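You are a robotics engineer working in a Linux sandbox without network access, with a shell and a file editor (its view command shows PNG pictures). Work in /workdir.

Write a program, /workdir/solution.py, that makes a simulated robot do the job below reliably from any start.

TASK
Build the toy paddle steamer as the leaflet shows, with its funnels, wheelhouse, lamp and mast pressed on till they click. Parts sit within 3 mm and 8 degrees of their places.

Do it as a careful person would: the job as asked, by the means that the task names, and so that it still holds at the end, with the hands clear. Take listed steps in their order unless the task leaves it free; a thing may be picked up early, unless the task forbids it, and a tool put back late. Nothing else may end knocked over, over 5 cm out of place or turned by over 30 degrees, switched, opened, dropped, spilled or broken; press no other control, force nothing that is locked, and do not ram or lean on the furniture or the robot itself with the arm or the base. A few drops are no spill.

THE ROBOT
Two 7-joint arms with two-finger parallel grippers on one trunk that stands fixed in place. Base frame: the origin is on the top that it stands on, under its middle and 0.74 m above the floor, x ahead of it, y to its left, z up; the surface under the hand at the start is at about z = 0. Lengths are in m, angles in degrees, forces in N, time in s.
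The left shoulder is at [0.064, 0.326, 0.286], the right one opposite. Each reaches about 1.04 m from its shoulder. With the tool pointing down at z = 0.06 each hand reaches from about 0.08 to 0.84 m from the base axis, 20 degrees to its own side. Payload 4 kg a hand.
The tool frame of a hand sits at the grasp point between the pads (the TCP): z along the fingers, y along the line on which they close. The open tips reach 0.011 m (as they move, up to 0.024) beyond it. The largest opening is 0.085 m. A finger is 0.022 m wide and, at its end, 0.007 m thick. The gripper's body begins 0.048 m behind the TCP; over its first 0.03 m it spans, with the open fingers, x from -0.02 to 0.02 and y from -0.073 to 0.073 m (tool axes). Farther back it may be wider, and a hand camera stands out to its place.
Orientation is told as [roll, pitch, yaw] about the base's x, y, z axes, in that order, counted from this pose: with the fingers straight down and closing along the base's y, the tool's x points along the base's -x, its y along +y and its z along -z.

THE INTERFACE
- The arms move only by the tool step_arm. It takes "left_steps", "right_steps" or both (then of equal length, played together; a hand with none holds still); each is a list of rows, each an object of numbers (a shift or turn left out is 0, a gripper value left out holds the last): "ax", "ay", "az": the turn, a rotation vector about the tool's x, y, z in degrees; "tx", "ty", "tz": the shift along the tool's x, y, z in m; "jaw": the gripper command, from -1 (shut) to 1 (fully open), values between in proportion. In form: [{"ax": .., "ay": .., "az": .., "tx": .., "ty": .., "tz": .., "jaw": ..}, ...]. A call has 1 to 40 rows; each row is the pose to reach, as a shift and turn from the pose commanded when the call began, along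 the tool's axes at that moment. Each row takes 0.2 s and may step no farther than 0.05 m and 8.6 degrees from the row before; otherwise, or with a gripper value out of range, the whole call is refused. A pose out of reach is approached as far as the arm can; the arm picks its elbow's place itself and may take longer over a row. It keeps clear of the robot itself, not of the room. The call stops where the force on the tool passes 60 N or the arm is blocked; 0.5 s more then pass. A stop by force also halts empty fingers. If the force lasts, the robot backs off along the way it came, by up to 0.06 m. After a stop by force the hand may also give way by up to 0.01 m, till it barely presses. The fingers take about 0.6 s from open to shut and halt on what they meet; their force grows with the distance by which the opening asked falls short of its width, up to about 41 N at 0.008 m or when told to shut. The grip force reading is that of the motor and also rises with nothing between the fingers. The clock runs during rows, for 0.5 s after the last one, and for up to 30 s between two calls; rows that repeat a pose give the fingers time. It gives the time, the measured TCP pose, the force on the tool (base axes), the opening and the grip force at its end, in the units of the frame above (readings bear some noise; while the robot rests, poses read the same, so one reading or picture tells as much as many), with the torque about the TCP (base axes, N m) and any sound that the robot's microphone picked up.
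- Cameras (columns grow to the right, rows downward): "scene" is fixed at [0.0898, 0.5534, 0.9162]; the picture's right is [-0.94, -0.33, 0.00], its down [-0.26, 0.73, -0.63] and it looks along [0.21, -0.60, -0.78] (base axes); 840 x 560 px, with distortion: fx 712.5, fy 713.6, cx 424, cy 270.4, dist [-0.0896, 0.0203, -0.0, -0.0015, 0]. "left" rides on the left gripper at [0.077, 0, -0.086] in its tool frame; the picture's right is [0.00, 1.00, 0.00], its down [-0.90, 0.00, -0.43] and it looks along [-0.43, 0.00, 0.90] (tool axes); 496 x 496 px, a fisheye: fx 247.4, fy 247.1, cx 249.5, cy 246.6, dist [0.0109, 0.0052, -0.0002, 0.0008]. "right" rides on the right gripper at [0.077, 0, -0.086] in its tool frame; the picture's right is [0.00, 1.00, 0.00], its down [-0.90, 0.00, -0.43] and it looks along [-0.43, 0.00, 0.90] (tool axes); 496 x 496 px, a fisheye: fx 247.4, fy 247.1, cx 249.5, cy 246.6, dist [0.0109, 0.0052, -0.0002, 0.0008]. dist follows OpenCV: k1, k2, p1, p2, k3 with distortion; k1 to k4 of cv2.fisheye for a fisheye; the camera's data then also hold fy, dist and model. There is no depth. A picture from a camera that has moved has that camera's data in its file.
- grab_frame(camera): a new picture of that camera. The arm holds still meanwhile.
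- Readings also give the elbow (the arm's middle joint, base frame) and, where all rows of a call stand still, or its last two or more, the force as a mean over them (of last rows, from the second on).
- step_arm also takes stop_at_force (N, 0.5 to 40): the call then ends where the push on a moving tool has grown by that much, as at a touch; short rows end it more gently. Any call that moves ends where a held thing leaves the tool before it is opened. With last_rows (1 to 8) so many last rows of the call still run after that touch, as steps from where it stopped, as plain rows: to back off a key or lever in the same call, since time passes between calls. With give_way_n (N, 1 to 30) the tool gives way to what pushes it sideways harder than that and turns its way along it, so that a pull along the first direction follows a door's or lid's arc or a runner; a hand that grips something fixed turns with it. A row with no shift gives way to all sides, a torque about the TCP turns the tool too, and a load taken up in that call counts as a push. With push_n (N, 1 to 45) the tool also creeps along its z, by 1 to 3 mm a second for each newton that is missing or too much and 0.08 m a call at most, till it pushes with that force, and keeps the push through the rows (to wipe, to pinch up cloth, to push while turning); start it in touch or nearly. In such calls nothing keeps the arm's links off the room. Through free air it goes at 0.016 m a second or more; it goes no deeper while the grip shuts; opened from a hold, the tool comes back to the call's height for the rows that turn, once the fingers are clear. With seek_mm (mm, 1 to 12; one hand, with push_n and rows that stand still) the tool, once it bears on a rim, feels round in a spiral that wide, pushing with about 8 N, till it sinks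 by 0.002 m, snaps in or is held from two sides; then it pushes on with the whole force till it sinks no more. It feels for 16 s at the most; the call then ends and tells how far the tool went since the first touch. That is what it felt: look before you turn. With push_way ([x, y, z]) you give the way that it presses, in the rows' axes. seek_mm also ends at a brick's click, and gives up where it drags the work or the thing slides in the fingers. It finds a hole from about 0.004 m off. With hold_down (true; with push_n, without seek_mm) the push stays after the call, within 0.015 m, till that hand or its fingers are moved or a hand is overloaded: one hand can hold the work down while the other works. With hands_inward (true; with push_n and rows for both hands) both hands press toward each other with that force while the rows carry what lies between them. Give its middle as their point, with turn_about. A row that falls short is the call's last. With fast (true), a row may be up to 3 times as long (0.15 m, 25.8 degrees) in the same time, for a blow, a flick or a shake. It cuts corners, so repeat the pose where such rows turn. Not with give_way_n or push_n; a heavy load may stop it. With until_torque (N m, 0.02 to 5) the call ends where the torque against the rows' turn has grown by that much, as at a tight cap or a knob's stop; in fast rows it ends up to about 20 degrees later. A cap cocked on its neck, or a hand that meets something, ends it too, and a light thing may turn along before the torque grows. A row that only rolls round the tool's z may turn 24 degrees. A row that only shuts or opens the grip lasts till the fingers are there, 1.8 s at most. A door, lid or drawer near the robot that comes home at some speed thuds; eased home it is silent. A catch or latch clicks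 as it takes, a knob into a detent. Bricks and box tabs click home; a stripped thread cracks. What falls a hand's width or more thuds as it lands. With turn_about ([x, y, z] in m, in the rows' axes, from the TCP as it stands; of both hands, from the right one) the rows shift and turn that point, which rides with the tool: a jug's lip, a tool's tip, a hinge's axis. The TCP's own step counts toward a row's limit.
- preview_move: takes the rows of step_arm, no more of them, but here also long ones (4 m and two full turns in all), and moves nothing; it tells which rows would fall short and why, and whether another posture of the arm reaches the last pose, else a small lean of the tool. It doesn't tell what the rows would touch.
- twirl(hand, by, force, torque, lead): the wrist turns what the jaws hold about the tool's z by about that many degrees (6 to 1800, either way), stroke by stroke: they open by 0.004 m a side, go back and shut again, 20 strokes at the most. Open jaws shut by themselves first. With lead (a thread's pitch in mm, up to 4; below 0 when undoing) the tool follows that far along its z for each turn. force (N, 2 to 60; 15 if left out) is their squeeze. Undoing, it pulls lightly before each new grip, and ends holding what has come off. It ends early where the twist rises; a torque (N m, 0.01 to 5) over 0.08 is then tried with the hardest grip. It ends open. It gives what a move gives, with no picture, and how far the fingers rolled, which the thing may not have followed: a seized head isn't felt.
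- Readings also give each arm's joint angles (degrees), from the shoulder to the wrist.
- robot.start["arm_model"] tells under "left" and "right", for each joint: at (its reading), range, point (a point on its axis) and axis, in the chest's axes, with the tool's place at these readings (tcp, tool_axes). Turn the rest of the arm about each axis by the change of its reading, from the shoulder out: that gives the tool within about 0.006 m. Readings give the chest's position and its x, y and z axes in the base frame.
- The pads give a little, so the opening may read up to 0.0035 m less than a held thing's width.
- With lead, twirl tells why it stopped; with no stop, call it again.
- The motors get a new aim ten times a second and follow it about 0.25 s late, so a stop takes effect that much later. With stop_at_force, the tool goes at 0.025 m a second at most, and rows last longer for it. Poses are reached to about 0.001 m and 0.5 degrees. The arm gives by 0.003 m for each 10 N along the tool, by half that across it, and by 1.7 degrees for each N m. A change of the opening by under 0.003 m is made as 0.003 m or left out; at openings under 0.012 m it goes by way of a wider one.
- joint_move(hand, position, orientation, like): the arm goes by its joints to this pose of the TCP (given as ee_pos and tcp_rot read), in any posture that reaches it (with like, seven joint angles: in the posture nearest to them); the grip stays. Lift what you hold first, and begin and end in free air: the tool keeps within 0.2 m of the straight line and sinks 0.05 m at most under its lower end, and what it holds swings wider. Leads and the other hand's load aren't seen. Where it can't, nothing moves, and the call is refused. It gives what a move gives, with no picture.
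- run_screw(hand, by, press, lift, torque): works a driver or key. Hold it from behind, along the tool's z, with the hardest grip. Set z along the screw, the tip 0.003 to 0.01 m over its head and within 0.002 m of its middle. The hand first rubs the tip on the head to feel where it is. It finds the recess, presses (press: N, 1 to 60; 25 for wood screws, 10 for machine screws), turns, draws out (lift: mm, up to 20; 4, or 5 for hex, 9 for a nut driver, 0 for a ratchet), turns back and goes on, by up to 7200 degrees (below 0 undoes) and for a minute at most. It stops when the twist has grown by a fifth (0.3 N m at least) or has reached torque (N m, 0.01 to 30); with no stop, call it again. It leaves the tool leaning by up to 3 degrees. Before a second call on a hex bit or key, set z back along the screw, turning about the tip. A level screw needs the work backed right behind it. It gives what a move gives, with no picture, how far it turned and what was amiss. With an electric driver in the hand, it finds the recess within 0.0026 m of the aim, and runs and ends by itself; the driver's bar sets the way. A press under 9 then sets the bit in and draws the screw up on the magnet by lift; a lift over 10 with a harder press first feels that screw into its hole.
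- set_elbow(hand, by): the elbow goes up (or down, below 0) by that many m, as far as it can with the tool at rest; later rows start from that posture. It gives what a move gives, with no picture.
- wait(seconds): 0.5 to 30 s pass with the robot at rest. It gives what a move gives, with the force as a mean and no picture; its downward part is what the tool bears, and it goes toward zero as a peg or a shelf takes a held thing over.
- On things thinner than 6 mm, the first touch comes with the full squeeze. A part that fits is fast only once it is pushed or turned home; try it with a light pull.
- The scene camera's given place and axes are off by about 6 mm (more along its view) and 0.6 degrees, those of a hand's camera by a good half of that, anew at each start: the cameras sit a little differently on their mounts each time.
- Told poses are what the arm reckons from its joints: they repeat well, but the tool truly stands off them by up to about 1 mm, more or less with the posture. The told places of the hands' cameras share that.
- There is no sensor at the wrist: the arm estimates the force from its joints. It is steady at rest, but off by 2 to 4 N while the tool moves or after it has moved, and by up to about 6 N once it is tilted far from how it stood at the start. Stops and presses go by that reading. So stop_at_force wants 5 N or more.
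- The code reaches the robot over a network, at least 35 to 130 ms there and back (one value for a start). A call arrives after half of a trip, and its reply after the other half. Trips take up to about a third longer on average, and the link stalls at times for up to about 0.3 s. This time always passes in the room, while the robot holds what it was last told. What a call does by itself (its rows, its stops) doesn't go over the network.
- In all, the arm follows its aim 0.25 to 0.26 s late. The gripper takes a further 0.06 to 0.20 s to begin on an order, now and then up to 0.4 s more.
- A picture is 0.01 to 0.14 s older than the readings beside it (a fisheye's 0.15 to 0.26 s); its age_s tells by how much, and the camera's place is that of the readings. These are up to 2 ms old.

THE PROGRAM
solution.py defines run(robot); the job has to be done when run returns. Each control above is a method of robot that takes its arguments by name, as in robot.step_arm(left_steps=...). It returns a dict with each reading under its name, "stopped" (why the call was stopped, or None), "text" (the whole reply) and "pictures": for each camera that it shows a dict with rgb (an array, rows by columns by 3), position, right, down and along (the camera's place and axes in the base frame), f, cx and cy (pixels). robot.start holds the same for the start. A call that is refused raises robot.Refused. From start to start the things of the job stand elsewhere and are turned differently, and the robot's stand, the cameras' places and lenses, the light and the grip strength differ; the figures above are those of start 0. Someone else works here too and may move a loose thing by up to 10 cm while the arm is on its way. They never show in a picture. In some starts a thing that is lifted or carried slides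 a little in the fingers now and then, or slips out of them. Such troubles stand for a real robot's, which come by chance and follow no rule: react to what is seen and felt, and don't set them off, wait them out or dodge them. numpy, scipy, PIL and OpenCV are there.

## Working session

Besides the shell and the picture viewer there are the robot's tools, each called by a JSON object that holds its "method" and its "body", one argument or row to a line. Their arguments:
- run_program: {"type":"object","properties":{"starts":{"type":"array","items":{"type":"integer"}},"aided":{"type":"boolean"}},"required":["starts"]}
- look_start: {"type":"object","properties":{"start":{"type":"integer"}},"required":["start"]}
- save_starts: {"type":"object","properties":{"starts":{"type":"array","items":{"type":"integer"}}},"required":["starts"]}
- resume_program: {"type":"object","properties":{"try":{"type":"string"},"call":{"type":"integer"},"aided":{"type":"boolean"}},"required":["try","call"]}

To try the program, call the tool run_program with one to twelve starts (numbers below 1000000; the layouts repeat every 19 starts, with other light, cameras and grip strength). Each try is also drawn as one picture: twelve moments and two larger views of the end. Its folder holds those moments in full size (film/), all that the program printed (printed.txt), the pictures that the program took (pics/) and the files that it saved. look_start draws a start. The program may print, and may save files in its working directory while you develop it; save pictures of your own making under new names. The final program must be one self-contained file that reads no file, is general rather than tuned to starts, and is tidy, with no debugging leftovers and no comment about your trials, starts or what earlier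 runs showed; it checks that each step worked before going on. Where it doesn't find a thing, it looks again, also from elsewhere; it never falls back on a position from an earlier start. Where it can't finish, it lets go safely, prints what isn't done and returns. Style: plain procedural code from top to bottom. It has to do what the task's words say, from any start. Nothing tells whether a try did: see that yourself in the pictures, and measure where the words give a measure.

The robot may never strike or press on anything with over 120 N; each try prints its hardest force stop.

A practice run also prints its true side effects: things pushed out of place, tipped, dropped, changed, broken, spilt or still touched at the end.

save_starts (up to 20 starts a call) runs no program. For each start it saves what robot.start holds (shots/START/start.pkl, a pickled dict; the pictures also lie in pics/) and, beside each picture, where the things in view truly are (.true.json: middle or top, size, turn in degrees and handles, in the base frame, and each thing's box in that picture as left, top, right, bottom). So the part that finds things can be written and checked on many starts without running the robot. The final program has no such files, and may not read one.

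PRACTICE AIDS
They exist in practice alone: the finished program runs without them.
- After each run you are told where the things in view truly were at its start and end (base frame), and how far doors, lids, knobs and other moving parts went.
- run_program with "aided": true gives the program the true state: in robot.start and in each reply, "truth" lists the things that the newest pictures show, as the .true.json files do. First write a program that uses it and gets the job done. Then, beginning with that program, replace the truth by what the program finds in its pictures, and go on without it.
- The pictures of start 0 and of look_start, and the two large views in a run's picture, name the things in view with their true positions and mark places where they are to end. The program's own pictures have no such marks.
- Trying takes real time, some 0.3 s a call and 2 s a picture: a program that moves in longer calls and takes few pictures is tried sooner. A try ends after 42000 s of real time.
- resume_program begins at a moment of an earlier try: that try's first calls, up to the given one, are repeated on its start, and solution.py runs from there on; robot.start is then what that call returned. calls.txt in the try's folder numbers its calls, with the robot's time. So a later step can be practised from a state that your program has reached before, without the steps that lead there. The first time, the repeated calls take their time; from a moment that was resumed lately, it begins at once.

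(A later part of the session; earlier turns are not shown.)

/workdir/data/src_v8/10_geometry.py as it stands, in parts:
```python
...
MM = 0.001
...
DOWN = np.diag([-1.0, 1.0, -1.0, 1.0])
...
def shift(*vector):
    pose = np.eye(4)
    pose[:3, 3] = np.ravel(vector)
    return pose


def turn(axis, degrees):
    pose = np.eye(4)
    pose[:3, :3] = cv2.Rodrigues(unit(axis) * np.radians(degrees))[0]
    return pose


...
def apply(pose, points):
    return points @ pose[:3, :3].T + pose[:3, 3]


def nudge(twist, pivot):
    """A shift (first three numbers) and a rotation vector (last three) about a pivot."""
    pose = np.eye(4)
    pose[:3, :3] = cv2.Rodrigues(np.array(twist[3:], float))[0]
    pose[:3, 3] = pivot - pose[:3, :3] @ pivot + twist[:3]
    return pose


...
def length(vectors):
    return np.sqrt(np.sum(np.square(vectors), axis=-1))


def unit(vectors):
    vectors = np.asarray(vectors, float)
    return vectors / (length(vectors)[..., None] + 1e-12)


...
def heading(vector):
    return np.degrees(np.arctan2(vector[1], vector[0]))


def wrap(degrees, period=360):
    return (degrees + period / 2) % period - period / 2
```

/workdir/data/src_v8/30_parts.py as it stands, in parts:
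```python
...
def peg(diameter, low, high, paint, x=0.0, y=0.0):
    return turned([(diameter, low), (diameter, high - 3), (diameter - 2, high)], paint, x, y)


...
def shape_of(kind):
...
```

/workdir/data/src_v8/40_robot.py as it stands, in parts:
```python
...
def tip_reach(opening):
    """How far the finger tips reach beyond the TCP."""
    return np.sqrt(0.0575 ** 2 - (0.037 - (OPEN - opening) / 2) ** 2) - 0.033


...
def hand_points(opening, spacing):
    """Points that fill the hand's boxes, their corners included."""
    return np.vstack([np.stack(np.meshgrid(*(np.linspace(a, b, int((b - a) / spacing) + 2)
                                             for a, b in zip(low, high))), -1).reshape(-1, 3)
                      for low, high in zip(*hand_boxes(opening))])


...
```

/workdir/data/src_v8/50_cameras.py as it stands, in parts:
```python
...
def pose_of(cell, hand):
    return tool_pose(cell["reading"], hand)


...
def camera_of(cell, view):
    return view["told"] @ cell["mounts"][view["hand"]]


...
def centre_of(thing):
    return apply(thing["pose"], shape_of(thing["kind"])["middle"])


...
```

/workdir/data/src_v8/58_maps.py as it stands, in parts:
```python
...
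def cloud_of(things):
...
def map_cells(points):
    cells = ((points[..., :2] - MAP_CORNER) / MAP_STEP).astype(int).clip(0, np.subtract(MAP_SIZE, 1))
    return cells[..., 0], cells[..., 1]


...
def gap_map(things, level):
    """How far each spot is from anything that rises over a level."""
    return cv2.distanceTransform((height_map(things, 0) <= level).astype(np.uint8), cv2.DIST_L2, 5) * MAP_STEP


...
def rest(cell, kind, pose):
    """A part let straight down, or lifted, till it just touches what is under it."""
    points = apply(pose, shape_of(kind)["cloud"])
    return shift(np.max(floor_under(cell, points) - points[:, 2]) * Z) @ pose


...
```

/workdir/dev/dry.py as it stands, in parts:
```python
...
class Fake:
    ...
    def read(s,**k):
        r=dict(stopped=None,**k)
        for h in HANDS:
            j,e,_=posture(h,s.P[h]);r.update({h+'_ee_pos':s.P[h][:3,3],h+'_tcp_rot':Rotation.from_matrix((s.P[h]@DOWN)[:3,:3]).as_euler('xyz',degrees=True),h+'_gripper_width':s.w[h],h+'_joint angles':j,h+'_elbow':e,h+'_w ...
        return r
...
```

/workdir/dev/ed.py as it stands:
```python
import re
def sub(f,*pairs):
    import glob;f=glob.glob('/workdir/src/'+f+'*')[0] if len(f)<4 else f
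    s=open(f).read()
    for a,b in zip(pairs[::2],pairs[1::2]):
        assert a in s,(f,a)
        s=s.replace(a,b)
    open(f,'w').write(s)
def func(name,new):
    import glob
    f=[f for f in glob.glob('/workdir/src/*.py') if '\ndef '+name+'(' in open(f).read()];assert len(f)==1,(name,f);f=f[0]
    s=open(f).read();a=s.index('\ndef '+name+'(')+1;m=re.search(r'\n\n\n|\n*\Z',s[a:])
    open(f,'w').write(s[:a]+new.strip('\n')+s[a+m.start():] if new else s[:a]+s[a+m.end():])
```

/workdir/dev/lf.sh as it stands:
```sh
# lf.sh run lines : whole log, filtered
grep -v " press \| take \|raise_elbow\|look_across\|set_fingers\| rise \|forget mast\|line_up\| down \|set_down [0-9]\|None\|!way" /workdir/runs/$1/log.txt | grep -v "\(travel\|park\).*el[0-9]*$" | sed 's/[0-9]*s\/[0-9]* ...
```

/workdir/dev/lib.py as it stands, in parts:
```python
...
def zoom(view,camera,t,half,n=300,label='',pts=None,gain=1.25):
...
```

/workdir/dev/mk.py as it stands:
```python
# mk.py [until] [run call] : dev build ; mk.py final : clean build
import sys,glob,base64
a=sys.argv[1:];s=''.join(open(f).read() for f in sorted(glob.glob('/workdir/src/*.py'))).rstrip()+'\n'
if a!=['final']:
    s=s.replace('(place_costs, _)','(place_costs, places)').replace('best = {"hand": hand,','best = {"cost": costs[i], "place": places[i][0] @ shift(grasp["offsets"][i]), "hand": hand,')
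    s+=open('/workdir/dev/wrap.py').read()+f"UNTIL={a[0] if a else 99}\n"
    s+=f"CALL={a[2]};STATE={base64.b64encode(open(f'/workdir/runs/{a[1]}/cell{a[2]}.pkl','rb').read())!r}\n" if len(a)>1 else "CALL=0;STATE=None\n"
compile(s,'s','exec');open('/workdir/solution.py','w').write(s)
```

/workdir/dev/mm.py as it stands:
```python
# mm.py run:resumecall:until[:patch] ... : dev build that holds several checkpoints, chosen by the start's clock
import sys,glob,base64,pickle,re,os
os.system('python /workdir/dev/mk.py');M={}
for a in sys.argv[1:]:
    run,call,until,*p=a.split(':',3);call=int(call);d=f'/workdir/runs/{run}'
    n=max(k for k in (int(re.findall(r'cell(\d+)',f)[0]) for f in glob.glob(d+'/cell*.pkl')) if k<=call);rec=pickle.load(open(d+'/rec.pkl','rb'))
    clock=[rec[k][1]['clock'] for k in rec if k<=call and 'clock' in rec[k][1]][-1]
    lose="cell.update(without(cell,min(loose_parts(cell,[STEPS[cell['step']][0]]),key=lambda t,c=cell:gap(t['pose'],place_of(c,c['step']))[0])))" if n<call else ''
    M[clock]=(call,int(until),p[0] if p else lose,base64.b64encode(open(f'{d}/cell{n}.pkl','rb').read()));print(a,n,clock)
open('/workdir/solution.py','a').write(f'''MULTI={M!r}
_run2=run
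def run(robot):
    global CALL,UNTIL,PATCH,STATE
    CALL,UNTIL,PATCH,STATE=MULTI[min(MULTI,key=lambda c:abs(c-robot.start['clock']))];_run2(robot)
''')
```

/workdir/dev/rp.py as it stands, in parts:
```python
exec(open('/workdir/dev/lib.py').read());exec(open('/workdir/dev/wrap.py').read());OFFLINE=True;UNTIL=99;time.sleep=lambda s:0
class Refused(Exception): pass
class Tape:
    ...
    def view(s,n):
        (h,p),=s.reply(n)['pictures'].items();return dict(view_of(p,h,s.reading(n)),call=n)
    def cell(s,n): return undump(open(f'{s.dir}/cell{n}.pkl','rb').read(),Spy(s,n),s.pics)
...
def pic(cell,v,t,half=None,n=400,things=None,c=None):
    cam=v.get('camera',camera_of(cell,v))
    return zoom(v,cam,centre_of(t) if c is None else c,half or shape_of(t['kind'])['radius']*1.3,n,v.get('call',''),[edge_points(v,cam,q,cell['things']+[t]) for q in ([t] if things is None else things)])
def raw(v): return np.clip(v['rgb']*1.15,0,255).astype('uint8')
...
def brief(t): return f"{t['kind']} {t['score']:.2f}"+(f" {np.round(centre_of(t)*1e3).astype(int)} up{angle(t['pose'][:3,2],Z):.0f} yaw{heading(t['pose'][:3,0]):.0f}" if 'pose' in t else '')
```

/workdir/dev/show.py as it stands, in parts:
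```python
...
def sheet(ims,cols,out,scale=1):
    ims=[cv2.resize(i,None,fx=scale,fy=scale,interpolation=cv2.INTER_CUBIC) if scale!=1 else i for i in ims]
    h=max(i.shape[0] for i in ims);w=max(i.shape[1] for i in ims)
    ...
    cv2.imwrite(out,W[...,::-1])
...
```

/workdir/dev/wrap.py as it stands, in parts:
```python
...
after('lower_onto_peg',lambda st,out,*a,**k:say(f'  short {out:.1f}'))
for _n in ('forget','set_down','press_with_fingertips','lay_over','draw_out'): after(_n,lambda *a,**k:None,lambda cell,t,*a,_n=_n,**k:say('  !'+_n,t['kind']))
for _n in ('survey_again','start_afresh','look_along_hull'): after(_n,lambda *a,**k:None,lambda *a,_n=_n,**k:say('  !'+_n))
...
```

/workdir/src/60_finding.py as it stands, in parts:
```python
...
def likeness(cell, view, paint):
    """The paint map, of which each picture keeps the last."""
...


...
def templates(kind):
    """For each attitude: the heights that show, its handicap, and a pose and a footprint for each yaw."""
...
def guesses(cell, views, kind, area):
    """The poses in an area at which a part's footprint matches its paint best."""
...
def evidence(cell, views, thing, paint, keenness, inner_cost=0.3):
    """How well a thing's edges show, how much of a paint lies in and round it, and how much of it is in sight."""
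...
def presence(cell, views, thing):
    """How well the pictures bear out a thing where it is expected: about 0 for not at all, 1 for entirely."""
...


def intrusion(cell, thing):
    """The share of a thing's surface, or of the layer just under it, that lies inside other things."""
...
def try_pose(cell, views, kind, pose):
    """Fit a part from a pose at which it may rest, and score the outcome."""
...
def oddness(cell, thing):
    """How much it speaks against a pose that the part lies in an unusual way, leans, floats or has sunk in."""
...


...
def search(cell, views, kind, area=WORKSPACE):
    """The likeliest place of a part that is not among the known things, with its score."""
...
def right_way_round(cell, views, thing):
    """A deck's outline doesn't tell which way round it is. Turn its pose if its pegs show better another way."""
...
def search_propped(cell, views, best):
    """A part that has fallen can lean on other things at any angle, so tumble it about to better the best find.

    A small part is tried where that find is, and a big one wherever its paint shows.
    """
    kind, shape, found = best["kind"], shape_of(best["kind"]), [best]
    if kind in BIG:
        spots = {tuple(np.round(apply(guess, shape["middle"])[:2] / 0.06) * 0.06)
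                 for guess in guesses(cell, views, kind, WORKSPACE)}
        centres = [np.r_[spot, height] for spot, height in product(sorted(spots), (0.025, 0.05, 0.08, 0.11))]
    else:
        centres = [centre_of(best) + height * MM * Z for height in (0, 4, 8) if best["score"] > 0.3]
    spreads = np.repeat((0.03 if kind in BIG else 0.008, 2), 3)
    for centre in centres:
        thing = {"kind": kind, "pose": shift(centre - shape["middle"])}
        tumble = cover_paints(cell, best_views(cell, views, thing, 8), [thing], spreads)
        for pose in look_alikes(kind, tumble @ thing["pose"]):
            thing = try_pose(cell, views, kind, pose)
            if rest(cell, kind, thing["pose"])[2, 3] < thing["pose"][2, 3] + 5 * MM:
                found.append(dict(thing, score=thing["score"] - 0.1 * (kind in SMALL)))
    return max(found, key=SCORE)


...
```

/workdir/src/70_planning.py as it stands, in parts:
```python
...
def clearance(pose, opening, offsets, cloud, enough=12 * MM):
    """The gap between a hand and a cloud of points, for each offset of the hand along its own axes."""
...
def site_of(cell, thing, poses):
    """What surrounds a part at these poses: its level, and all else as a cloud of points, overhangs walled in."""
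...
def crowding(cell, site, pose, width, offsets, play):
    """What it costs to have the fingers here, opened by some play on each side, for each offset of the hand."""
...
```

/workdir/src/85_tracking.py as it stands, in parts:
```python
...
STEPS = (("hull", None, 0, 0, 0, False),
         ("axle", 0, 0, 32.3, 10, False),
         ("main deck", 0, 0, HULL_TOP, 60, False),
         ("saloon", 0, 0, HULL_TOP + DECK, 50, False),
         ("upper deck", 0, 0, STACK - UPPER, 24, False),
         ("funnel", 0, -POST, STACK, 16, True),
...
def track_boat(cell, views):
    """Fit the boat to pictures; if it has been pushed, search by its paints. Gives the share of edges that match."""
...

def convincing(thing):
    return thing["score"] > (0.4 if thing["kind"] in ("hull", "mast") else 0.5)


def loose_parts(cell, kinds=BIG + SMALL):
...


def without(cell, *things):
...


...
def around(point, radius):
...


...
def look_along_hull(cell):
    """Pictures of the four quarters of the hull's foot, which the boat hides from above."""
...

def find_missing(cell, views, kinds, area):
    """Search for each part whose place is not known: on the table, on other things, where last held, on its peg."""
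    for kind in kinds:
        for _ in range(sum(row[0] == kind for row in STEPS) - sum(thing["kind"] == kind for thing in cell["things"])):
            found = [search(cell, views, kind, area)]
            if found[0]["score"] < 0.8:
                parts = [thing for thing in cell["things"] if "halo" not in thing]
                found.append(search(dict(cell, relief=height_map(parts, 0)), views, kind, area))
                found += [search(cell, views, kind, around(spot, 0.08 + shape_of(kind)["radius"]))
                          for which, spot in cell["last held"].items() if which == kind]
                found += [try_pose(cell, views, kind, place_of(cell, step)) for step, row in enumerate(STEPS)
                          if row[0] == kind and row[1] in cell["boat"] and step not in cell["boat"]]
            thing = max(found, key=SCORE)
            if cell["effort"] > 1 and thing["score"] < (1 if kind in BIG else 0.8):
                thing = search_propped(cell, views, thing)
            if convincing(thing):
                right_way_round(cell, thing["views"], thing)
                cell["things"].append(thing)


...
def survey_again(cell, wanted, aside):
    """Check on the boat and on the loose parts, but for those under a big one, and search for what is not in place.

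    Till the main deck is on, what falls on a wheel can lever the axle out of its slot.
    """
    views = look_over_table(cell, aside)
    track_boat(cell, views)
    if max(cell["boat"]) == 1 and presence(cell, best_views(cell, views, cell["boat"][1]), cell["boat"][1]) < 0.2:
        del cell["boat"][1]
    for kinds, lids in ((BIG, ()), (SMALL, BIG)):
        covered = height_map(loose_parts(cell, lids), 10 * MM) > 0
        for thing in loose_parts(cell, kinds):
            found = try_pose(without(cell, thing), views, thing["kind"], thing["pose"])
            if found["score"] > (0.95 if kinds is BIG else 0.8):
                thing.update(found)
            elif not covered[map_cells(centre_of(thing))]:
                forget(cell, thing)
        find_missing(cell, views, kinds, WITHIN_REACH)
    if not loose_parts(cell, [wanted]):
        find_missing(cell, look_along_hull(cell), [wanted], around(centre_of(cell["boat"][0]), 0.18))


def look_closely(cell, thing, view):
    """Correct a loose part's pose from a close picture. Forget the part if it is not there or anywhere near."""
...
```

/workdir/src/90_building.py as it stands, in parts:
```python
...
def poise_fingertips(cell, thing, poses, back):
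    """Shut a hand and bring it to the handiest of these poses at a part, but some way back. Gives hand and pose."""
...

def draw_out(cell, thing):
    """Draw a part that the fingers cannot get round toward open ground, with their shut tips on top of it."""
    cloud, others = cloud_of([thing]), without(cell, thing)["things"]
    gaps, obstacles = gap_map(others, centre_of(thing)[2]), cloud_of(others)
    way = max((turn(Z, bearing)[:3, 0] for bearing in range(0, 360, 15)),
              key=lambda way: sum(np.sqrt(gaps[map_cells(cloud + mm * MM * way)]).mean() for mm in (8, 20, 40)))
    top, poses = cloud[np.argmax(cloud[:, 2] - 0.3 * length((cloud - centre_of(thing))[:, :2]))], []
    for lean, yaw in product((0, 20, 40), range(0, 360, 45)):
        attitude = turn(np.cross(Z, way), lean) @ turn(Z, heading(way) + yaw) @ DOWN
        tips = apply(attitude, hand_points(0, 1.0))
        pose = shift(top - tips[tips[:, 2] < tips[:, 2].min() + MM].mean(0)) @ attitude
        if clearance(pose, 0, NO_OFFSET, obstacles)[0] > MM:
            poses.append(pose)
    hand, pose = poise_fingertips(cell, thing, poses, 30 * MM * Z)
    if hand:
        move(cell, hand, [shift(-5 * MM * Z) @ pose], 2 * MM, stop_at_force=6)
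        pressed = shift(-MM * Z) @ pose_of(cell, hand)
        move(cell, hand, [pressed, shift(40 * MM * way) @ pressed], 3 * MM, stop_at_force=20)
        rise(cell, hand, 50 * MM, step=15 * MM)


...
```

View /workdir/pics/a.png

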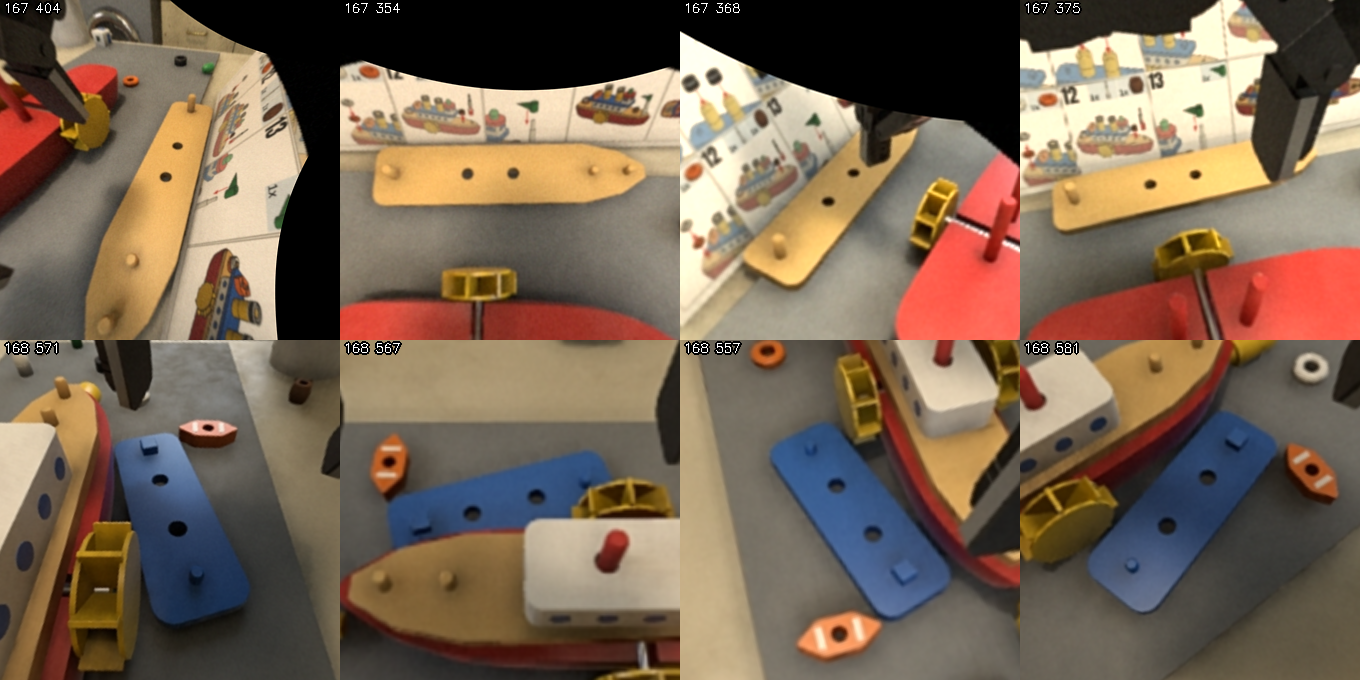

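```bash
cd /workdir && export OMP_NUM_THREADS=1 && python - <<'E'
exec(open('dev/ed.py').read())
func('draw_out','''
def useful_pushes(cell, thing, dice):
    """Points on a part, each with a direction, such that a push there slides and turns it into more room."""
    cloud, centre = cloud_of([thing]), centre_of(thing)
    gaps, inertia = gap_map(without(cell, thing)["things"], centre[2]), np.mean(length((cloud - centre)[:, :2]) ** 2)

    def room_after(push):
        point, way = push
        lever = np.cross(Z, point - centre)
        spin = lever @ way / (inertia + lever @ lever)
        stages = [nudge(mm * MM * np.r_[way - spin * lever, spin * Z], centre) for mm in (8, 20, 40)]
        return sum(np.sqrt(gaps[map_cells(apply(stage, cloud[::3]))]).mean() for stage in stages)

    pushes = zip(dice.choice(cloud, 5000), unit(dice.normal(size=(5000, 3)) * (X + Y)))
    return sorted(pushes, key=room_after, reverse=True)[:2700]


def push_out(cell, thing):
    """Push a part that the fingers cannot get round toward open ground, with their shut tips at its side or a peg."""
    site, cloud = site_of(cell, thing, [thing["pose"]]), cloud_of([thing])
    dice, lane = np.random.default_rng(len(cell["failures"])), np.arange(-24, 30, 2) * MM
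    for point, way in useful_pushes(cell, thing, dice):
        attitude = turn(Z, heading(way)) @ turn(Y, 15 * dice.integers(3)) @ turn(Z, 90 * dice.integers(4)) @ DOWN
        tips = apply(attitude, hand_points(0, 1.0))
        pose = shift(point - 5 * MM * Z - tips[tips[:, 2] < tips[:, 2].min() + MM].mean(0)) @ attitude
        offsets = np.outer(lane, way @ pose[:3, :3])
        last_free = np.argmax(clearance(pose, 0, offsets, cloud, 2 * MM) < 2 * MM) - 1
        if last_free < 0 or crowding(cell, site, pose, 0, offsets[last_free:], 0).max() > 3.5:
            continue
        hand, pose = poise_fingertips(cell, thing, [shift(lane[last_free] * way) @ pose], 40 * MM * Z)
        if hand:
            if move(cell, hand, [pose], 3 * MM, stop_at_force=7):
                move(cell, hand, [shift(40 * MM * way) @ pose], 3 * MM, stop_at_force=10)
            rise(cell, hand, 50 * MM, step=15 * MM)
            cell["failures"].append((hand, pose))
            break
''')
sub('90','draw_out(cell','push_out(cell')
sub('/workdir/dev/wrap.py','draw_out','push_out')
E
cat > /tmp/t6.py <<'E'
exec(open('/workdir/dev/rp.py').read())
def go(run,step,pose):
    b=[b for b in open(f'/workdir/runs/{run}/log.txt').read().split('STEP ')[1:] if int(b.split()[0])==step][0]
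    n=int(re.findall(r'call (\d+)',b)[0]);T=Tape(run,n);T.pics={};cell=T.cell(n)
    t=loose_parts(cell,[STEPS[step][0]])[0];t['pose']=pose@shift(-shape_of(t['kind'])['middle']);print('==',run,brief(t))
    for k in range(2):
        t0=time.time();push_out(cell,t);print(round(time.time()-t0,1))
travel=lambda *a,**k:True
rise=lambda *a,**k:True
def move(cell,hand,c,*a,**k): print(hand,'tips',apply(c[0],tip_reach(0)*Z)*1e3,'z',c[0][:3,2]*100);return True
go('042_start167',2,shift(.453,-.029,.025)@turn(Z,-88))
go('042_start168',4,shift(.234,-.076,.0175)@turn(Z,-73))
go('039_start159',2,shift(.5103,.017,.020)@turn(Z,-90)@turn(X,-154))
go('036_start140',11,shift(.306,-.051,.020)@turn(Z,90)@turn(Z,90)@turn(Y,-90))
go('039_start155',14,shift(.419,-.047,.023)@turn(Z,0)@turn(Y,-90))
go('039_start157',8,shift(.349,-.064,.022)@turn(Z,-15)@turn(Y,-90))
E
python /tmp/t6.py
```

```text
== 042_start167 main deck 1.09 [453 -29  25] up0 yaw-88
  !push_out main deck
right tips [ 472.9 -113.1   24. ] z [   0.    0. -100.]
right tips [436.6 -96.3  24. ] z [   0.    0. -100.]
3.0
  !push_out main deck
right tips [ 476.2 -117.3   27.7] z [ 43.1 -25.4 -86.6]
right tips [441.7 -97.1  27.7] z [ 43.1 -25.4 -86.6]
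2.5
== 042_start168 upper deck 1.15 [234 -76  18] up0 yaw-73
  !push_out upper deck
right tips [229.5 -38.7  22.8] z [ 15.5 -20.7 -96.6]
right tips [205.5  -6.7  22.8] z [ 15.5 -20.7 -96.6]
4.4
  !push_out upper deck
right tips [233.  -38.2  22.9] z [ 20.4 -15.9 -96.6]
right tips [201.4 -13.6  22.9] z [ 20.4 -15.9 -96.6]
2.8
== 039_start159 main deck 1.08 [510  17  20] up154 yaw-90
  !push_out main deck
left tips [550.5  24.6  44. ] z [ 20.1  16.3 -96.6]
left tips [519.4  -0.6  44. ] z [ 20.1  16.3 -96.6]
1.2
  !push_out main deck
right tips [551.9  51.4  39.8] z [ 21.   15.2 -96.6]
right tips [519.5  28.   39.8] z [ 21.   15.2 -96.6]
1.1
== 036_start140 lifeboat 1.23 [306 -51  20] up90 yaw180
  !push_out lifeboat
20.3
  !push_out lifeboat
23.9
== 039_start155 white ring 0.96 [419 -47  23] up90 yaw0
  !push_out white ring
right tips [404.6 -68.3  31.2] z [-42.4 -26.6 -86.6]
right tips [438.5 -47.   31.2] z [-42.4 -26.6 -86.6]
20.7
  !push_out white ring
left tips [403.1 -60.7  36.1] z [-44.8 -22.3 -86.6]
left tips [438.9 -42.9  36.1] z [-44.8 -22.3 -86.6]
15.1
== 039_start157 funnel top 0.84 [349 -64  22] up90 yaw-15
  !push_out funnel top
19.3
  !push_out funnel top
21.8
```

```bash
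cd /workdir && export OMP_NUM_THREADS=1 && python - <<'E'
exec(open('dev/ed.py').read())
func('push_out','''
def push_out(cell, thing):
    """Push a part that the fingers cannot get round into the open: with their shut tips at its side, else on top."""
    site, cloud = site_of(cell, thing, [thing["pose"]]), cloud_of([thing])
    dice, lane = np.random.default_rng(len(cell["failures"])), np.arange(-24, 25, 2) * MM
    for from_side, (point, way) in product((True, False), useful_pushes(cell, thing, dice)):
        attitude = turn(Z, heading(way)) @ turn(Y, 15 * dice.integers(3)) @ turn(Z, 90 * dice.integers(4)) @ DOWN
        tips = apply(attitude, hand_points(0, 1.0))
        pose = shift(point - 5 * MM * Z - tips[tips[:, 2] < tips[:, 2].min() + MM].mean(0)) @ attitude
        offsets = np.outer(lane, way @ pose[:3, :3])
        if from_side:
            start = np.argmax(clearance(pose, 0, offsets, cloud, 2 * MM) < 2 * MM) - 1
        else:
            start = len(lane) // 2 if point[2] > cloud[:, 2].max() - MM else -1
        if start < 0 or crowding(cell, site, pose, 0, offsets[start:], 0).max() > 3.5:
            continue
        hand, pose = poise_fingertips(cell, thing, [shift(lane[start] * way) @ pose], 40 * MM * Z)
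        if hand:
            cell["failures"].append((hand, pose))
            move(cell, hand, [pose], 3 * MM, stop_at_force=6)
            lowered = shift(-0.5 * MM * Z) @ pose_of(cell, hand)
            move(cell, hand, [lowered, shift(40 * MM * way) @ lowered], 3 * MM, stop_at_force=12)
            rise(cell, hand, 50 * MM, step=15 * MM)
            break
''')
E
sed -i 's/for k in range(2):/t0=time.time();p=plan_step(cell,t,step);print("PLAN",p and (p["cost"],p["direct"]),time.time()-t0)\n    for k in range(1):/' /tmp/t6.py; python /tmp/t6.py | grep -v "plan.*None"; python dev/mm.py 042_start167:123:3 042_start168:301:5 039_start159:124:3 039_start150:179:5 039_start157:353:9
```

```text
== 042_start167 main deck 1.09 [453 -29  25] up0 yaw-88
PLAN None 76.32294082641602
  !push_out main deck
right tips [ 472.9 -113.1   24. ] z [   0.    0. -100.]
right tips [ 382.8 -136.6   63. ] z [-26.4  15.2 -95.3]
2.2
== 042_start168 upper deck 1.15 [234 -76  18] up0 yaw-73
PLAN None 121.62319087982178
  !push_out upper deck
right tips [229.5 -38.7  22.8] z [ 15.5 -20.7 -96.6]
right tips [400.5 -57.1 140.8] z [-49.4  27.8 -82.4]
3.8
== 039_start159 main deck 1.08 [510  17  20] up154 yaw-90
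  plan main deck (7.26, 'left', 70, 51, 65) 1.1s
  !way main deck [-43.8  -0.   89.9]
PLAN (np.float64(7.262479368052036), False) 3.5985267162323
  !push_out main deck
left tips [550.5  24.6  44. ] z [ 20.1  16.3 -96.6]
left tips [304.9  -5.2 102.5] z [  -0.    -0.5 -100. ]
1.1
== 036_start140 lifeboat 1.23 [306 -51  20] up90 yaw180
  plan lifeboat (3.14, 'left', 62, 15, 15) 5.8s
  !way lifeboat [-24.3  -8.9  96.6]
PLAN (np.float64(3.136716088700723), False) 172.68283033370972
  !push_out lifeboat
left tips [305.5 -54.1  29.7] z [ 46.3  18.8 -86.6]
left tips [380.5 472.4 215.3] z [   0.    -0.4 -100. ]
19.2
== 039_start155 white ring 0.96 [419 -47  23] up90 yaw0
  plan white ring (6.15, 'left', 32, 30, 60) 22.8s
  !way white ring [50.  -0.  86.6]
PLAN (np.float64(6.152314126813878), True) 22.79872417449951
  !push_out white ring
right tips [402.4 -66.5  30.7] z [-44.8 -22.3 -86.6]
right tips [443.4 -63.9 106.5] z [-50.6  37.  -77.9]
16.3
== 039_start157 funnel top 0.84 [349 -64  22] up90 yaw-15
  plan funnel top (5.09, 'right', 37, 38, 53) 26.0s
  !way funnel top [ 58.8 -15.8  79.3]
PLAN (np.float64(5.092216696156247), True) 26.05801796913147
  !push_out funnel top
right tips [354.  -68.3  29.6] z [   0.    0. -100.]
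right tips [ 307.  -145.   108.7] z [-21.4  39.5 -89.4]
21.2
042_start167:123:3 111 294.1
042_start168:301:5 289 766.9
039_start159:124:3 111 314.7
039_start150:179:5 167 436.4
039_start157:353:9 340 875.6
```

{"method": "resume_program", "body": {
  "try": "042_start167",
  "call": 123
}}

```text
start 167: the program ran to its end; ended at 681 s after 132 calls; force stops 0; side effects: none; picture: runs/043_start167/film.png
truly, at the start (base frame, m): paddle wheel axle middle [0.2, 0.23, 0.037], turned -103.0 degrees; main deck middle [0.405, -0.025, 0.025], turned -90.0 degrees; boat saloon middle [0.2, -0.02, 0.022], turned -90.0 degrees; upper deck middle [0.272, -0.298, 0.018], turned 161.0 degrees; funnel top middle [0.386, 0.252, 0.015], turned 4.0 degrees; funnel top middle [0.573, -0.289, 0.006], turned 128.0 degrees; wheelhouse roof middle [0.599, 0.274, 0.005], turned -130.0 degrees; lifeboat middle [0.268, -0.198, 0.016], turned 88.0 degrees; lifebuoy ring middle [0.328, 0.144, 0.014], turned -26.0 degrees; lifebuoy ring middle [0.33, -0.218, 0.014], turned 171.0 degrees; cargo barrel middle [0.178, -0.11, 0.019], turned -146.0 degrees; boat flag middle [0.115, -0.269, 0.01], turned 178.0 degrees; boat funnel middle [0.218, 0.07, 0.021], turned 54.0 degrees; boat funnel middle [0.409, -0.212, 0.021], turned 35.0 degrees; boat wheelhouse middle [0.175, 0.317, 0.024], turned 79.0 degrees; boat lamp middle [0.444, 0.23, 0.017], turned -136.0 degrees
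truly, at the end (base frame, m): paddle wheel axle middle [0.306, -0.004, 0.041], turned -88.0 degrees; main deck middle [0.306, -0.024, 0.065], turned -90.0 degrees; boat saloon middle [0.2, -0.02, 0.022], turned -90.0 degrees; upper deck middle [0.272, -0.298, 0.018], turned 161.0 degrees; funnel top middle [0.386, 0.252, 0.015], turned 4.0 degrees; funnel top middle [0.573, -0.289, 0.006], turned 128.0 degrees; lifeboat middle [0.268, -0.198, 0.016], turned 88.0 degrees; lifebuoy ring middle [0.328, 0.144, 0.014], turned -26.0 degrees; lifebuoy ring middle [0.33, -0.218, 0.014], turned 171.0 degrees; cargo barrel middle [0.178, -0.11, 0.019], turned -146.0 degrees; boat flag middle [0.115, -0.269, 0.01], turned 178.0 degrees; boat funnel middle [0.218, 0.07, 0.021], turned 54.0 degrees; boat funnel middle [0.409, -0.212, 0.021], turned 35.0 degrees; boat wheelhouse middle [0.175, 0.317, 0.024], turned 79.0 degrees; boat lamp middle [0.445, 0.228, 0.017], turned -46.0 degrees; boat mast middle [0.405, -0.28, 0.051], turned -90.0 degrees
```

{"method": "resume_program", "body": {
  "try": "039_start157",
  "call": 353
}}

```text
start 157: the program ran to its end; ended at 1895 s after 331 calls; force stops 0; side effects: none; picture: runs/044_start157/film.png
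truly, at the start (base frame, m): paddle wheel axle middle [0.23, 0.195, 0.037], turned -90.0 degrees; main deck middle [0.405, -0.025, 0.025], turned -90.0 degrees; boat saloon middle [0.216, -0.028, 0.022], turned -103.0 degrees; upper deck middle [0.239, -0.331, 0.018], turned -92.0 degrees; funnel top middle [0.434, 0.346, 0.012], turned -42.0 degrees; funnel top middle [0.519, -0.265, 0.006], turned -102.0 degrees; wheelhouse roof middle [0.408, 0.25, 0.014], turned 61.0 degrees; lifeboat middle [0.235, -0.205, 0.016], turned 80.0 degrees; lifebuoy ring middle [0.197, 0.08, 0.014], turned 60.0 degrees; lifebuoy ring middle [0.382, -0.192, 0.014], turned -11.0 degrees; cargo barrel middle [0.38, -0.351, 0.019], turned -121.0 degrees; boat flag middle [0.379, -0.4, 0.01], turned 31.0 degrees; boat funnel middle [0.365, 0.153, 0.021], turned -100.0 degrees; boat funnel middle [0.297, -0.203, 0.021], turned 62.0 degrees; boat wheelhouse middle [0.133, 0.274, 0.019], turned -180.0 degrees; boat lamp middle [0.339, 0.369, 0.008], turned -153.0 degrees
truly, at the end (base frame, m): paddle wheel axle middle [0.305, -0.005, 0.041], turned -90.0 degrees; main deck middle [0.304, -0.026, 0.065], turned -90.0 degrees; boat saloon middle [0.305, -0.005, 0.072], turned 90.0 degrees; upper deck middle [0.304, -0.006, 0.094], turned -90.0 degrees; funnel top middle [0.305, 0.017, 0.137], turned -20.0 degrees; funnel top middle [0.349, -0.064, 0.021], turned 73.0 degrees; wheelhouse roof middle [0.408, 0.25, 0.014], turned 61.0 degrees; lifeboat middle [0.235, -0.205, 0.016], turned 81.0 degrees; lifebuoy ring middle [0.197, 0.08, 0.014], turned 60.0 degrees; lifebuoy ring middle [0.382, -0.192, 0.014], turned -11.0 degrees; cargo barrel middle [0.38, -0.351, 0.019], turned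 -120.0 degrees; boat flag middle [0.379, -0.4, 0.01], turned 31.0 degrees; boat funnel middle [0.305, 0.017, 0.117], turned 0.0 degrees; boat funnel middle [0.305, -0.027, 0.117], turned -171.0 degrees; boat wheelhouse middle [0.133, 0.274, 0.019], turned -180.0 degrees; boat lamp middle [0.339, 0.369, 0.008], turned -153.0 degrees
Not done: funnel top not fitted, wheelhouse not fitted, roof not fitted, lifeboat not fitted, lamp not fitted, orange ring not fitted, white ring not fitted, barrel not fitted, mast not fitted, flag not fitted
```

```bash
cd /workdir; for r in $(ls runs | tail -2); do echo == $r; bash dev/lf.sh $r 50; done
```

```text
== 043_start167
STEP 2 main deck call 123 MB 82
 !survey_again
 found 6s main deck 1.07 [451 -28 25] 0
 !forget funnel top
 found 72s funnel top 0.79 [ 573 -289 6] 0; mast 0.64 [ 404 -281 50] 0
 plan main deck (7.1, 'left', 63, 0, 0) 4.9s
 close 165 True 1.04 [450.2 -27.2 25. ] moved [-0.4 -0.4 0. ] [0. 0. 0.]
 plan main deck (6.53, 'left', 63, 0, 0) 3.8s
 plan main deck (7.26, 'left', 63, 0, 0) 4.3s
 close 172 True 1.06 [450.7 -27. 25. ] moved [-0.2 0.6 0. ] [-0. -0. -0.]
 plan main deck (6.86, 'left', 63, 0, 0) 4.1s
 plan main deck (7.32, 'left', 63, 0, 0) 5.2s
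 close 180 True 1.07 [450.5 -27.3 25. ] moved [ 0.2 -0.2 -0. ] [ 0. -0. 0.]
 plan main deck (7.39, 'left', 63, 7, 8) 5.1s
 !set_down main deck
 185 l travel 26 [445.3 78.6 142.2] F [-0. -1. -1.] w48.3 {'stopped': 'stopped in row 4 (left hand): the held thing left the tool; the commanded pose is now the measured 
 187 l let_go 4 [444.4 78.2 192.5] F [ 2. -0. -0.] w63.3
 plan main deck (4.15, 'right', 70, 1, 0) 2.4s
 close 191 True 1.08 [451.4 -14.5 25. ] moved [-4.5 10.8 -0.4] [0.9 0.2 6.9]
 !push_out main deck
 193 r push_out 14 [468.1 -94. 49.7] F [-1. 2. 0.] w0.0
 194 r push_out 15 [429.1 -82.6 49.3] F [-1. 1. -0.] w0.0
 !forget main deck
 !survey_again
 found 6s main deck 1.07 [432 -11 25] 0
 found 49s mast 0.78 [ 405 -281 50] 0
 plan main deck (4.93, 'right', 70, 0, 0) 3.8s
 close 237 True 1.14 [432.7 -11.3 25. ] moved [0.6 0.3 0. ] [-0. -0. 0.]
 plan main deck (4.39, 'right', 70, 0, 0) 3.1s
 held True 1.01 m 0.78 hull [-0.8 0.9 -0. ] [0. 0. 0.] slid [ 0.4 0.3 -0.3] [ 0. 0.1 -0. ] off [ 0.4 -0.5 77.6] [-0.1 -0. -0. ]
 short -0.3
 251 r let_go 4 [306. -70. 121.1] F [0. 1. 0.] w62.8
 seen main deck True True 1.18 hull [-0.4 -0.3 -0. ] [-0. 0. -0.] off [-0.4 0.3 -0.3] [-0.2 0. -0. ]
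STEP 3 saloon call 255 MB 293
== 044_start157
STEP 8 funnel top call 353 MB 82
 !survey_again
 found 0s 
 found 116s mast 0.68 [ 404 -280 50] 0
 !look_along_hull
 found 32s 
 !survey_again
 found 0s 
 found 113s mast 0.69 [ 404 -280 50] 0
 !look_along_hull
 found 27s 
 !survey_again
 found 0s 
 found 139s mast 0.69 [ 404 -280 50] 0
 !look_along_hull
 found 34s 
 !survey_again
 found 0s 
 !forget flag
 found 173s flag 0.74 [ 378 -401 10] 0; mast 0.65 [ 404 -280 50] 0
 !look_along_hull
 found 29s 
 !survey_again
 found 0s 
 !forget flag
 found 172s flag 0.75 [ 377 -400 10] 0; mast 0.73 [ 404 -280 50] 0
 !look_along_hull
 found 29s 
 !survey_again
 found 0s 
 found 140s mast 0.74 [ 404 -280 50] 0
 !look_along_hull
 found 36s 
STEP 0 hull call 677 MB 285
 axle offset 0.4 682
```

```bash
cd /workdir && export OMP_NUM_THREADS=1 && cat > /tmp/t7.py <<'E'
exec(open('/workdir/dev/rp.py').read())
run='044_start157';T=Tape(run,353);cell=T.cell(353)
log=open(f'/workdir/runs/{run}/log.txt').read()
m=int(re.findall(r'\n +(\d+) ',log.split('!look_along_hull')[1])[0]);ks=[q for q in sorted(T.pics) if q>m][:4];views=[T.view(k) for k in ks]
cell['effort']=2;track_boat(cell,views);ims=[];best=None
for yaw in (0,30,60,90,120,150):
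    p=shift(.349,-.064,.0215)@turn(Z,yaw)@turn(Y,-90)@shift(-shape_of('funnel top')['middle'])
    t=try_pose(cell,views,'funnel top',p);print(brief(t),[v['call'] for v in t['views']],[round(float(x),2) for x in evidence(cell,t['views'],t,'black',1)],round(presence(cell,t['views'],t),2),intrusion(cell,t))
    if not best or t['score']>best['score']: best=t
G=guesses(cell,views,'funnel top',around(centre_of(cell['boat'][0]),.18));print({tuple(np.round(apply(g,shape_of('funnel top')['middle'])[:2]*100).astype(int).tolist()) for g in G})
print(brief(search(cell,views,'funnel top',around(centre_of(cell['boat'][0]),.18))))
for v in views: ims.append(cv2.resize(raw(v),(330,330)))
for v in views:
    ims.append(pic(cell,v,best,.04,330))
for v in views:
    w=dict(v,rgb=np.dstack([likeness(cell,v,'black')*200]*3));ims.append(zoom(w,camera_of(cell,v),np.array([.349,-.064,.02]),.04,330,v['call']))
sheet(ims,4,'pics/a.png')
E
python /tmp/t7.py
```

```text
funnel top 0.44 [348 -64  22] up90 yaw-17 [395, 403] [0.4, 0.74, 0.41, 1.0] 0.66 0.0
funnel top 0.25 [348 -63  22] up90 yaw30 [395, 403] [0.12, 0.75, 0.41, 1.0] 0.23 0.03418803418803419
funnel top 0.25 [347 -64  22] up90 yaw39 [395, 403] [0.14, 0.75, 0.45, 0.89] 0.28 0.09401709401709402
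funnel top 0.16 [349 -65  22] up90 yaw-78 [395, 403] [0.01, 0.69, 0.37, 0.95] 0.11 0.06837606837606838
funnel top 0.21 [347 -65  22] up90 yaw-41 [395, 403] [0.1, 0.74, 0.46, 0.93] 0.18 0.042735042735042736
funnel top 0.38 [349 -63  22] up90 yaw-119 [395, 403] [0.29, 0.74, 0.4, 0.99] 0.5 0.0
{(46, 14), (26, -5), (47, 14), (32, 11), (32, -15), (35, -6), (31, -16), (35, -7), (36, 3), (35, -4), (33, 11), (47, 12)}
funnel top 0.33 [348 -64  22] up90 yaw-106
```

View /workdir/pics/a.png

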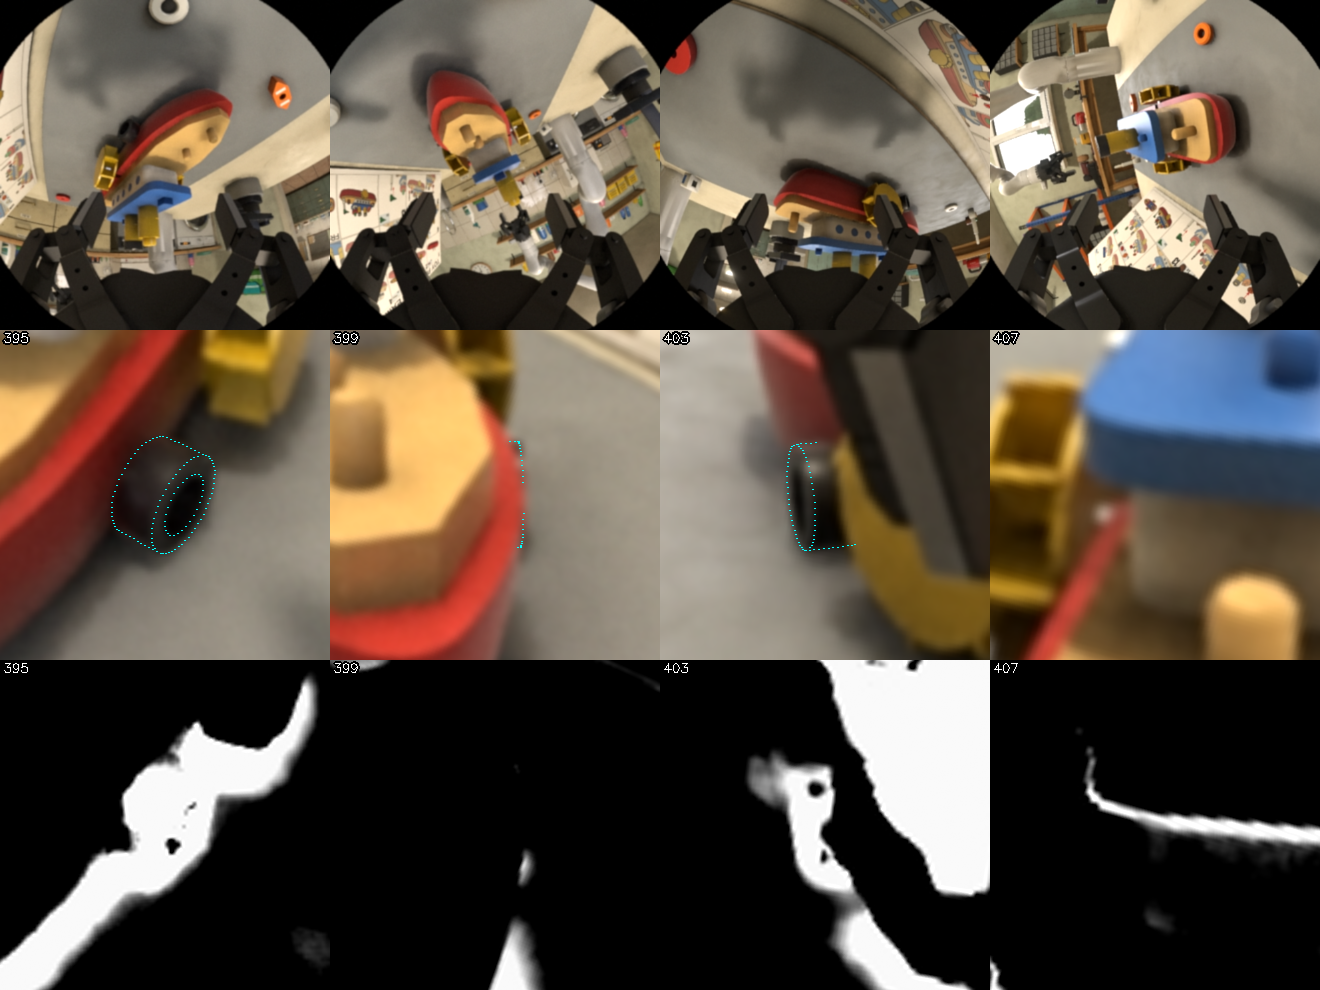

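```bash
cd /workdir && export OMP_NUM_THREADS=1 && python - <<'E'
exec(open('dev/ed.py').read())
sub('85','''def find_missing(cell, views, kinds, area):''','''def find_missing(cell, views, kinds, area, doubt=0):''','''            if convincing(thing):
                right_way_round(cell, thing["views"]''','''            if convincing(thing, doubt):
                right_way_round(cell, thing["views"]''','''def convincing(thing):
    return thing["score"] >''','''def convincing(thing, doubt=0):
    return thing["score"] + doubt >''',
'''        find_missing(cell, look_along_hull(cell), [wanted], around(centre_of(cell["boat"][0]), 0.18))
''','''        in_shade = around(centre_of(cell["boat"][0]), 0.18)
        find_missing(cell, views + look_along_hull(cell), [wanted], in_shade, doubt=0.2 * (cell["effort"] > 2))
''')
sub('60','''        centres = [centre_of(best) + height * MM * Z for height in (0, 4, 8) if best["score"] > 0.3]
''','''        centres = [centre_of(best) + height * MM * Z for height in (0, 4, 8) if best["score"] > 0.22]
        for centre, pose in product(centres[:1], [pose for _, _, poses, _ in templates(kind) for pose in poses]):
            thing = try_pose(cell, views, kind, rest(cell, kind, shift(centre) @ pose))
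            found.append(dict(thing, score=thing["score"] - oddness(cell, thing)))
''')
E
cat > /tmp/t7.py <<'E'
exec(open('/workdir/dev/rp.py').read())
run='044_start157';T=Tape(run,353)
log=open(f'/workdir/runs/{run}/log.txt').read()
for i in map(int,sys.argv[1:]):
    cell=T.cell(353)
    m=int(re.findall(r'\n +(\d+) ',log.split('!survey_again')[i])[0]);ks=[q for q in sorted(T.pics) if q>m][:16];views=[T.view(k) for k in ks]
    cell['effort']=3;track_boat(cell,views[:12])
    find_missing(cell,views,['funnel top'],around(centre_of(cell['boat'][0]),.18),.2)
    for t in loose_parts(cell,['funnel top']):
        print(brief(t));print(look_closely(cell,t,views[12]),brief(t))
E
python /tmp/t7.py 3 5 > /tmp/o1 & python /tmp/t7.py 4 6; wait; cat /tmp/o1
```

```text
  found 28s funnel top 0.50 [259  12  15] 0
funnel top 0.50 [259  12  15] up0 yaw-13
  !forget funnel top
  close 353 False 0.5 [258.5  12.2  15. ] moved [ 0. -0.  0.] [ 0. -0.  0.]
False funnel top 0.50 [259  12  15] up0 yaw-13
  found 62s funnel top 0.52 [258 -20  15] 0
funnel top 0.52 [258 -20  15] up0 yaw34
  !forget funnel top
  close 353 False 0.52 [258.2 -19.9  15. ] moved [0. 0. 0.] [ 0. -0. -0.]
False funnel top 0.52 [258 -20  15] up0 yaw34
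  found 43s funnel top 0.48 [259  12  15] 0
funnel top 0.48 [259  12  15] up0 yaw27
  !forget funnel top
  close 353 False 0.48 [258.6  11.7  15. ] moved [-0.  0.  0.] [-0.  0. -0.]
False funnel top 0.48 [259  12  15] up0 yaw27
  found 61s funnel top 0.46 [259  12  15] 0
funnel top 0.46 [259  12  15] up0 yaw-33
  !forget funnel top
  close 353 False 0.46 [258.7  11.9  15. ] moved [0. 0. 0.] [ 0.  0. -0.]
False funnel top 0.46 [259  12  15] up0 yaw-33
```

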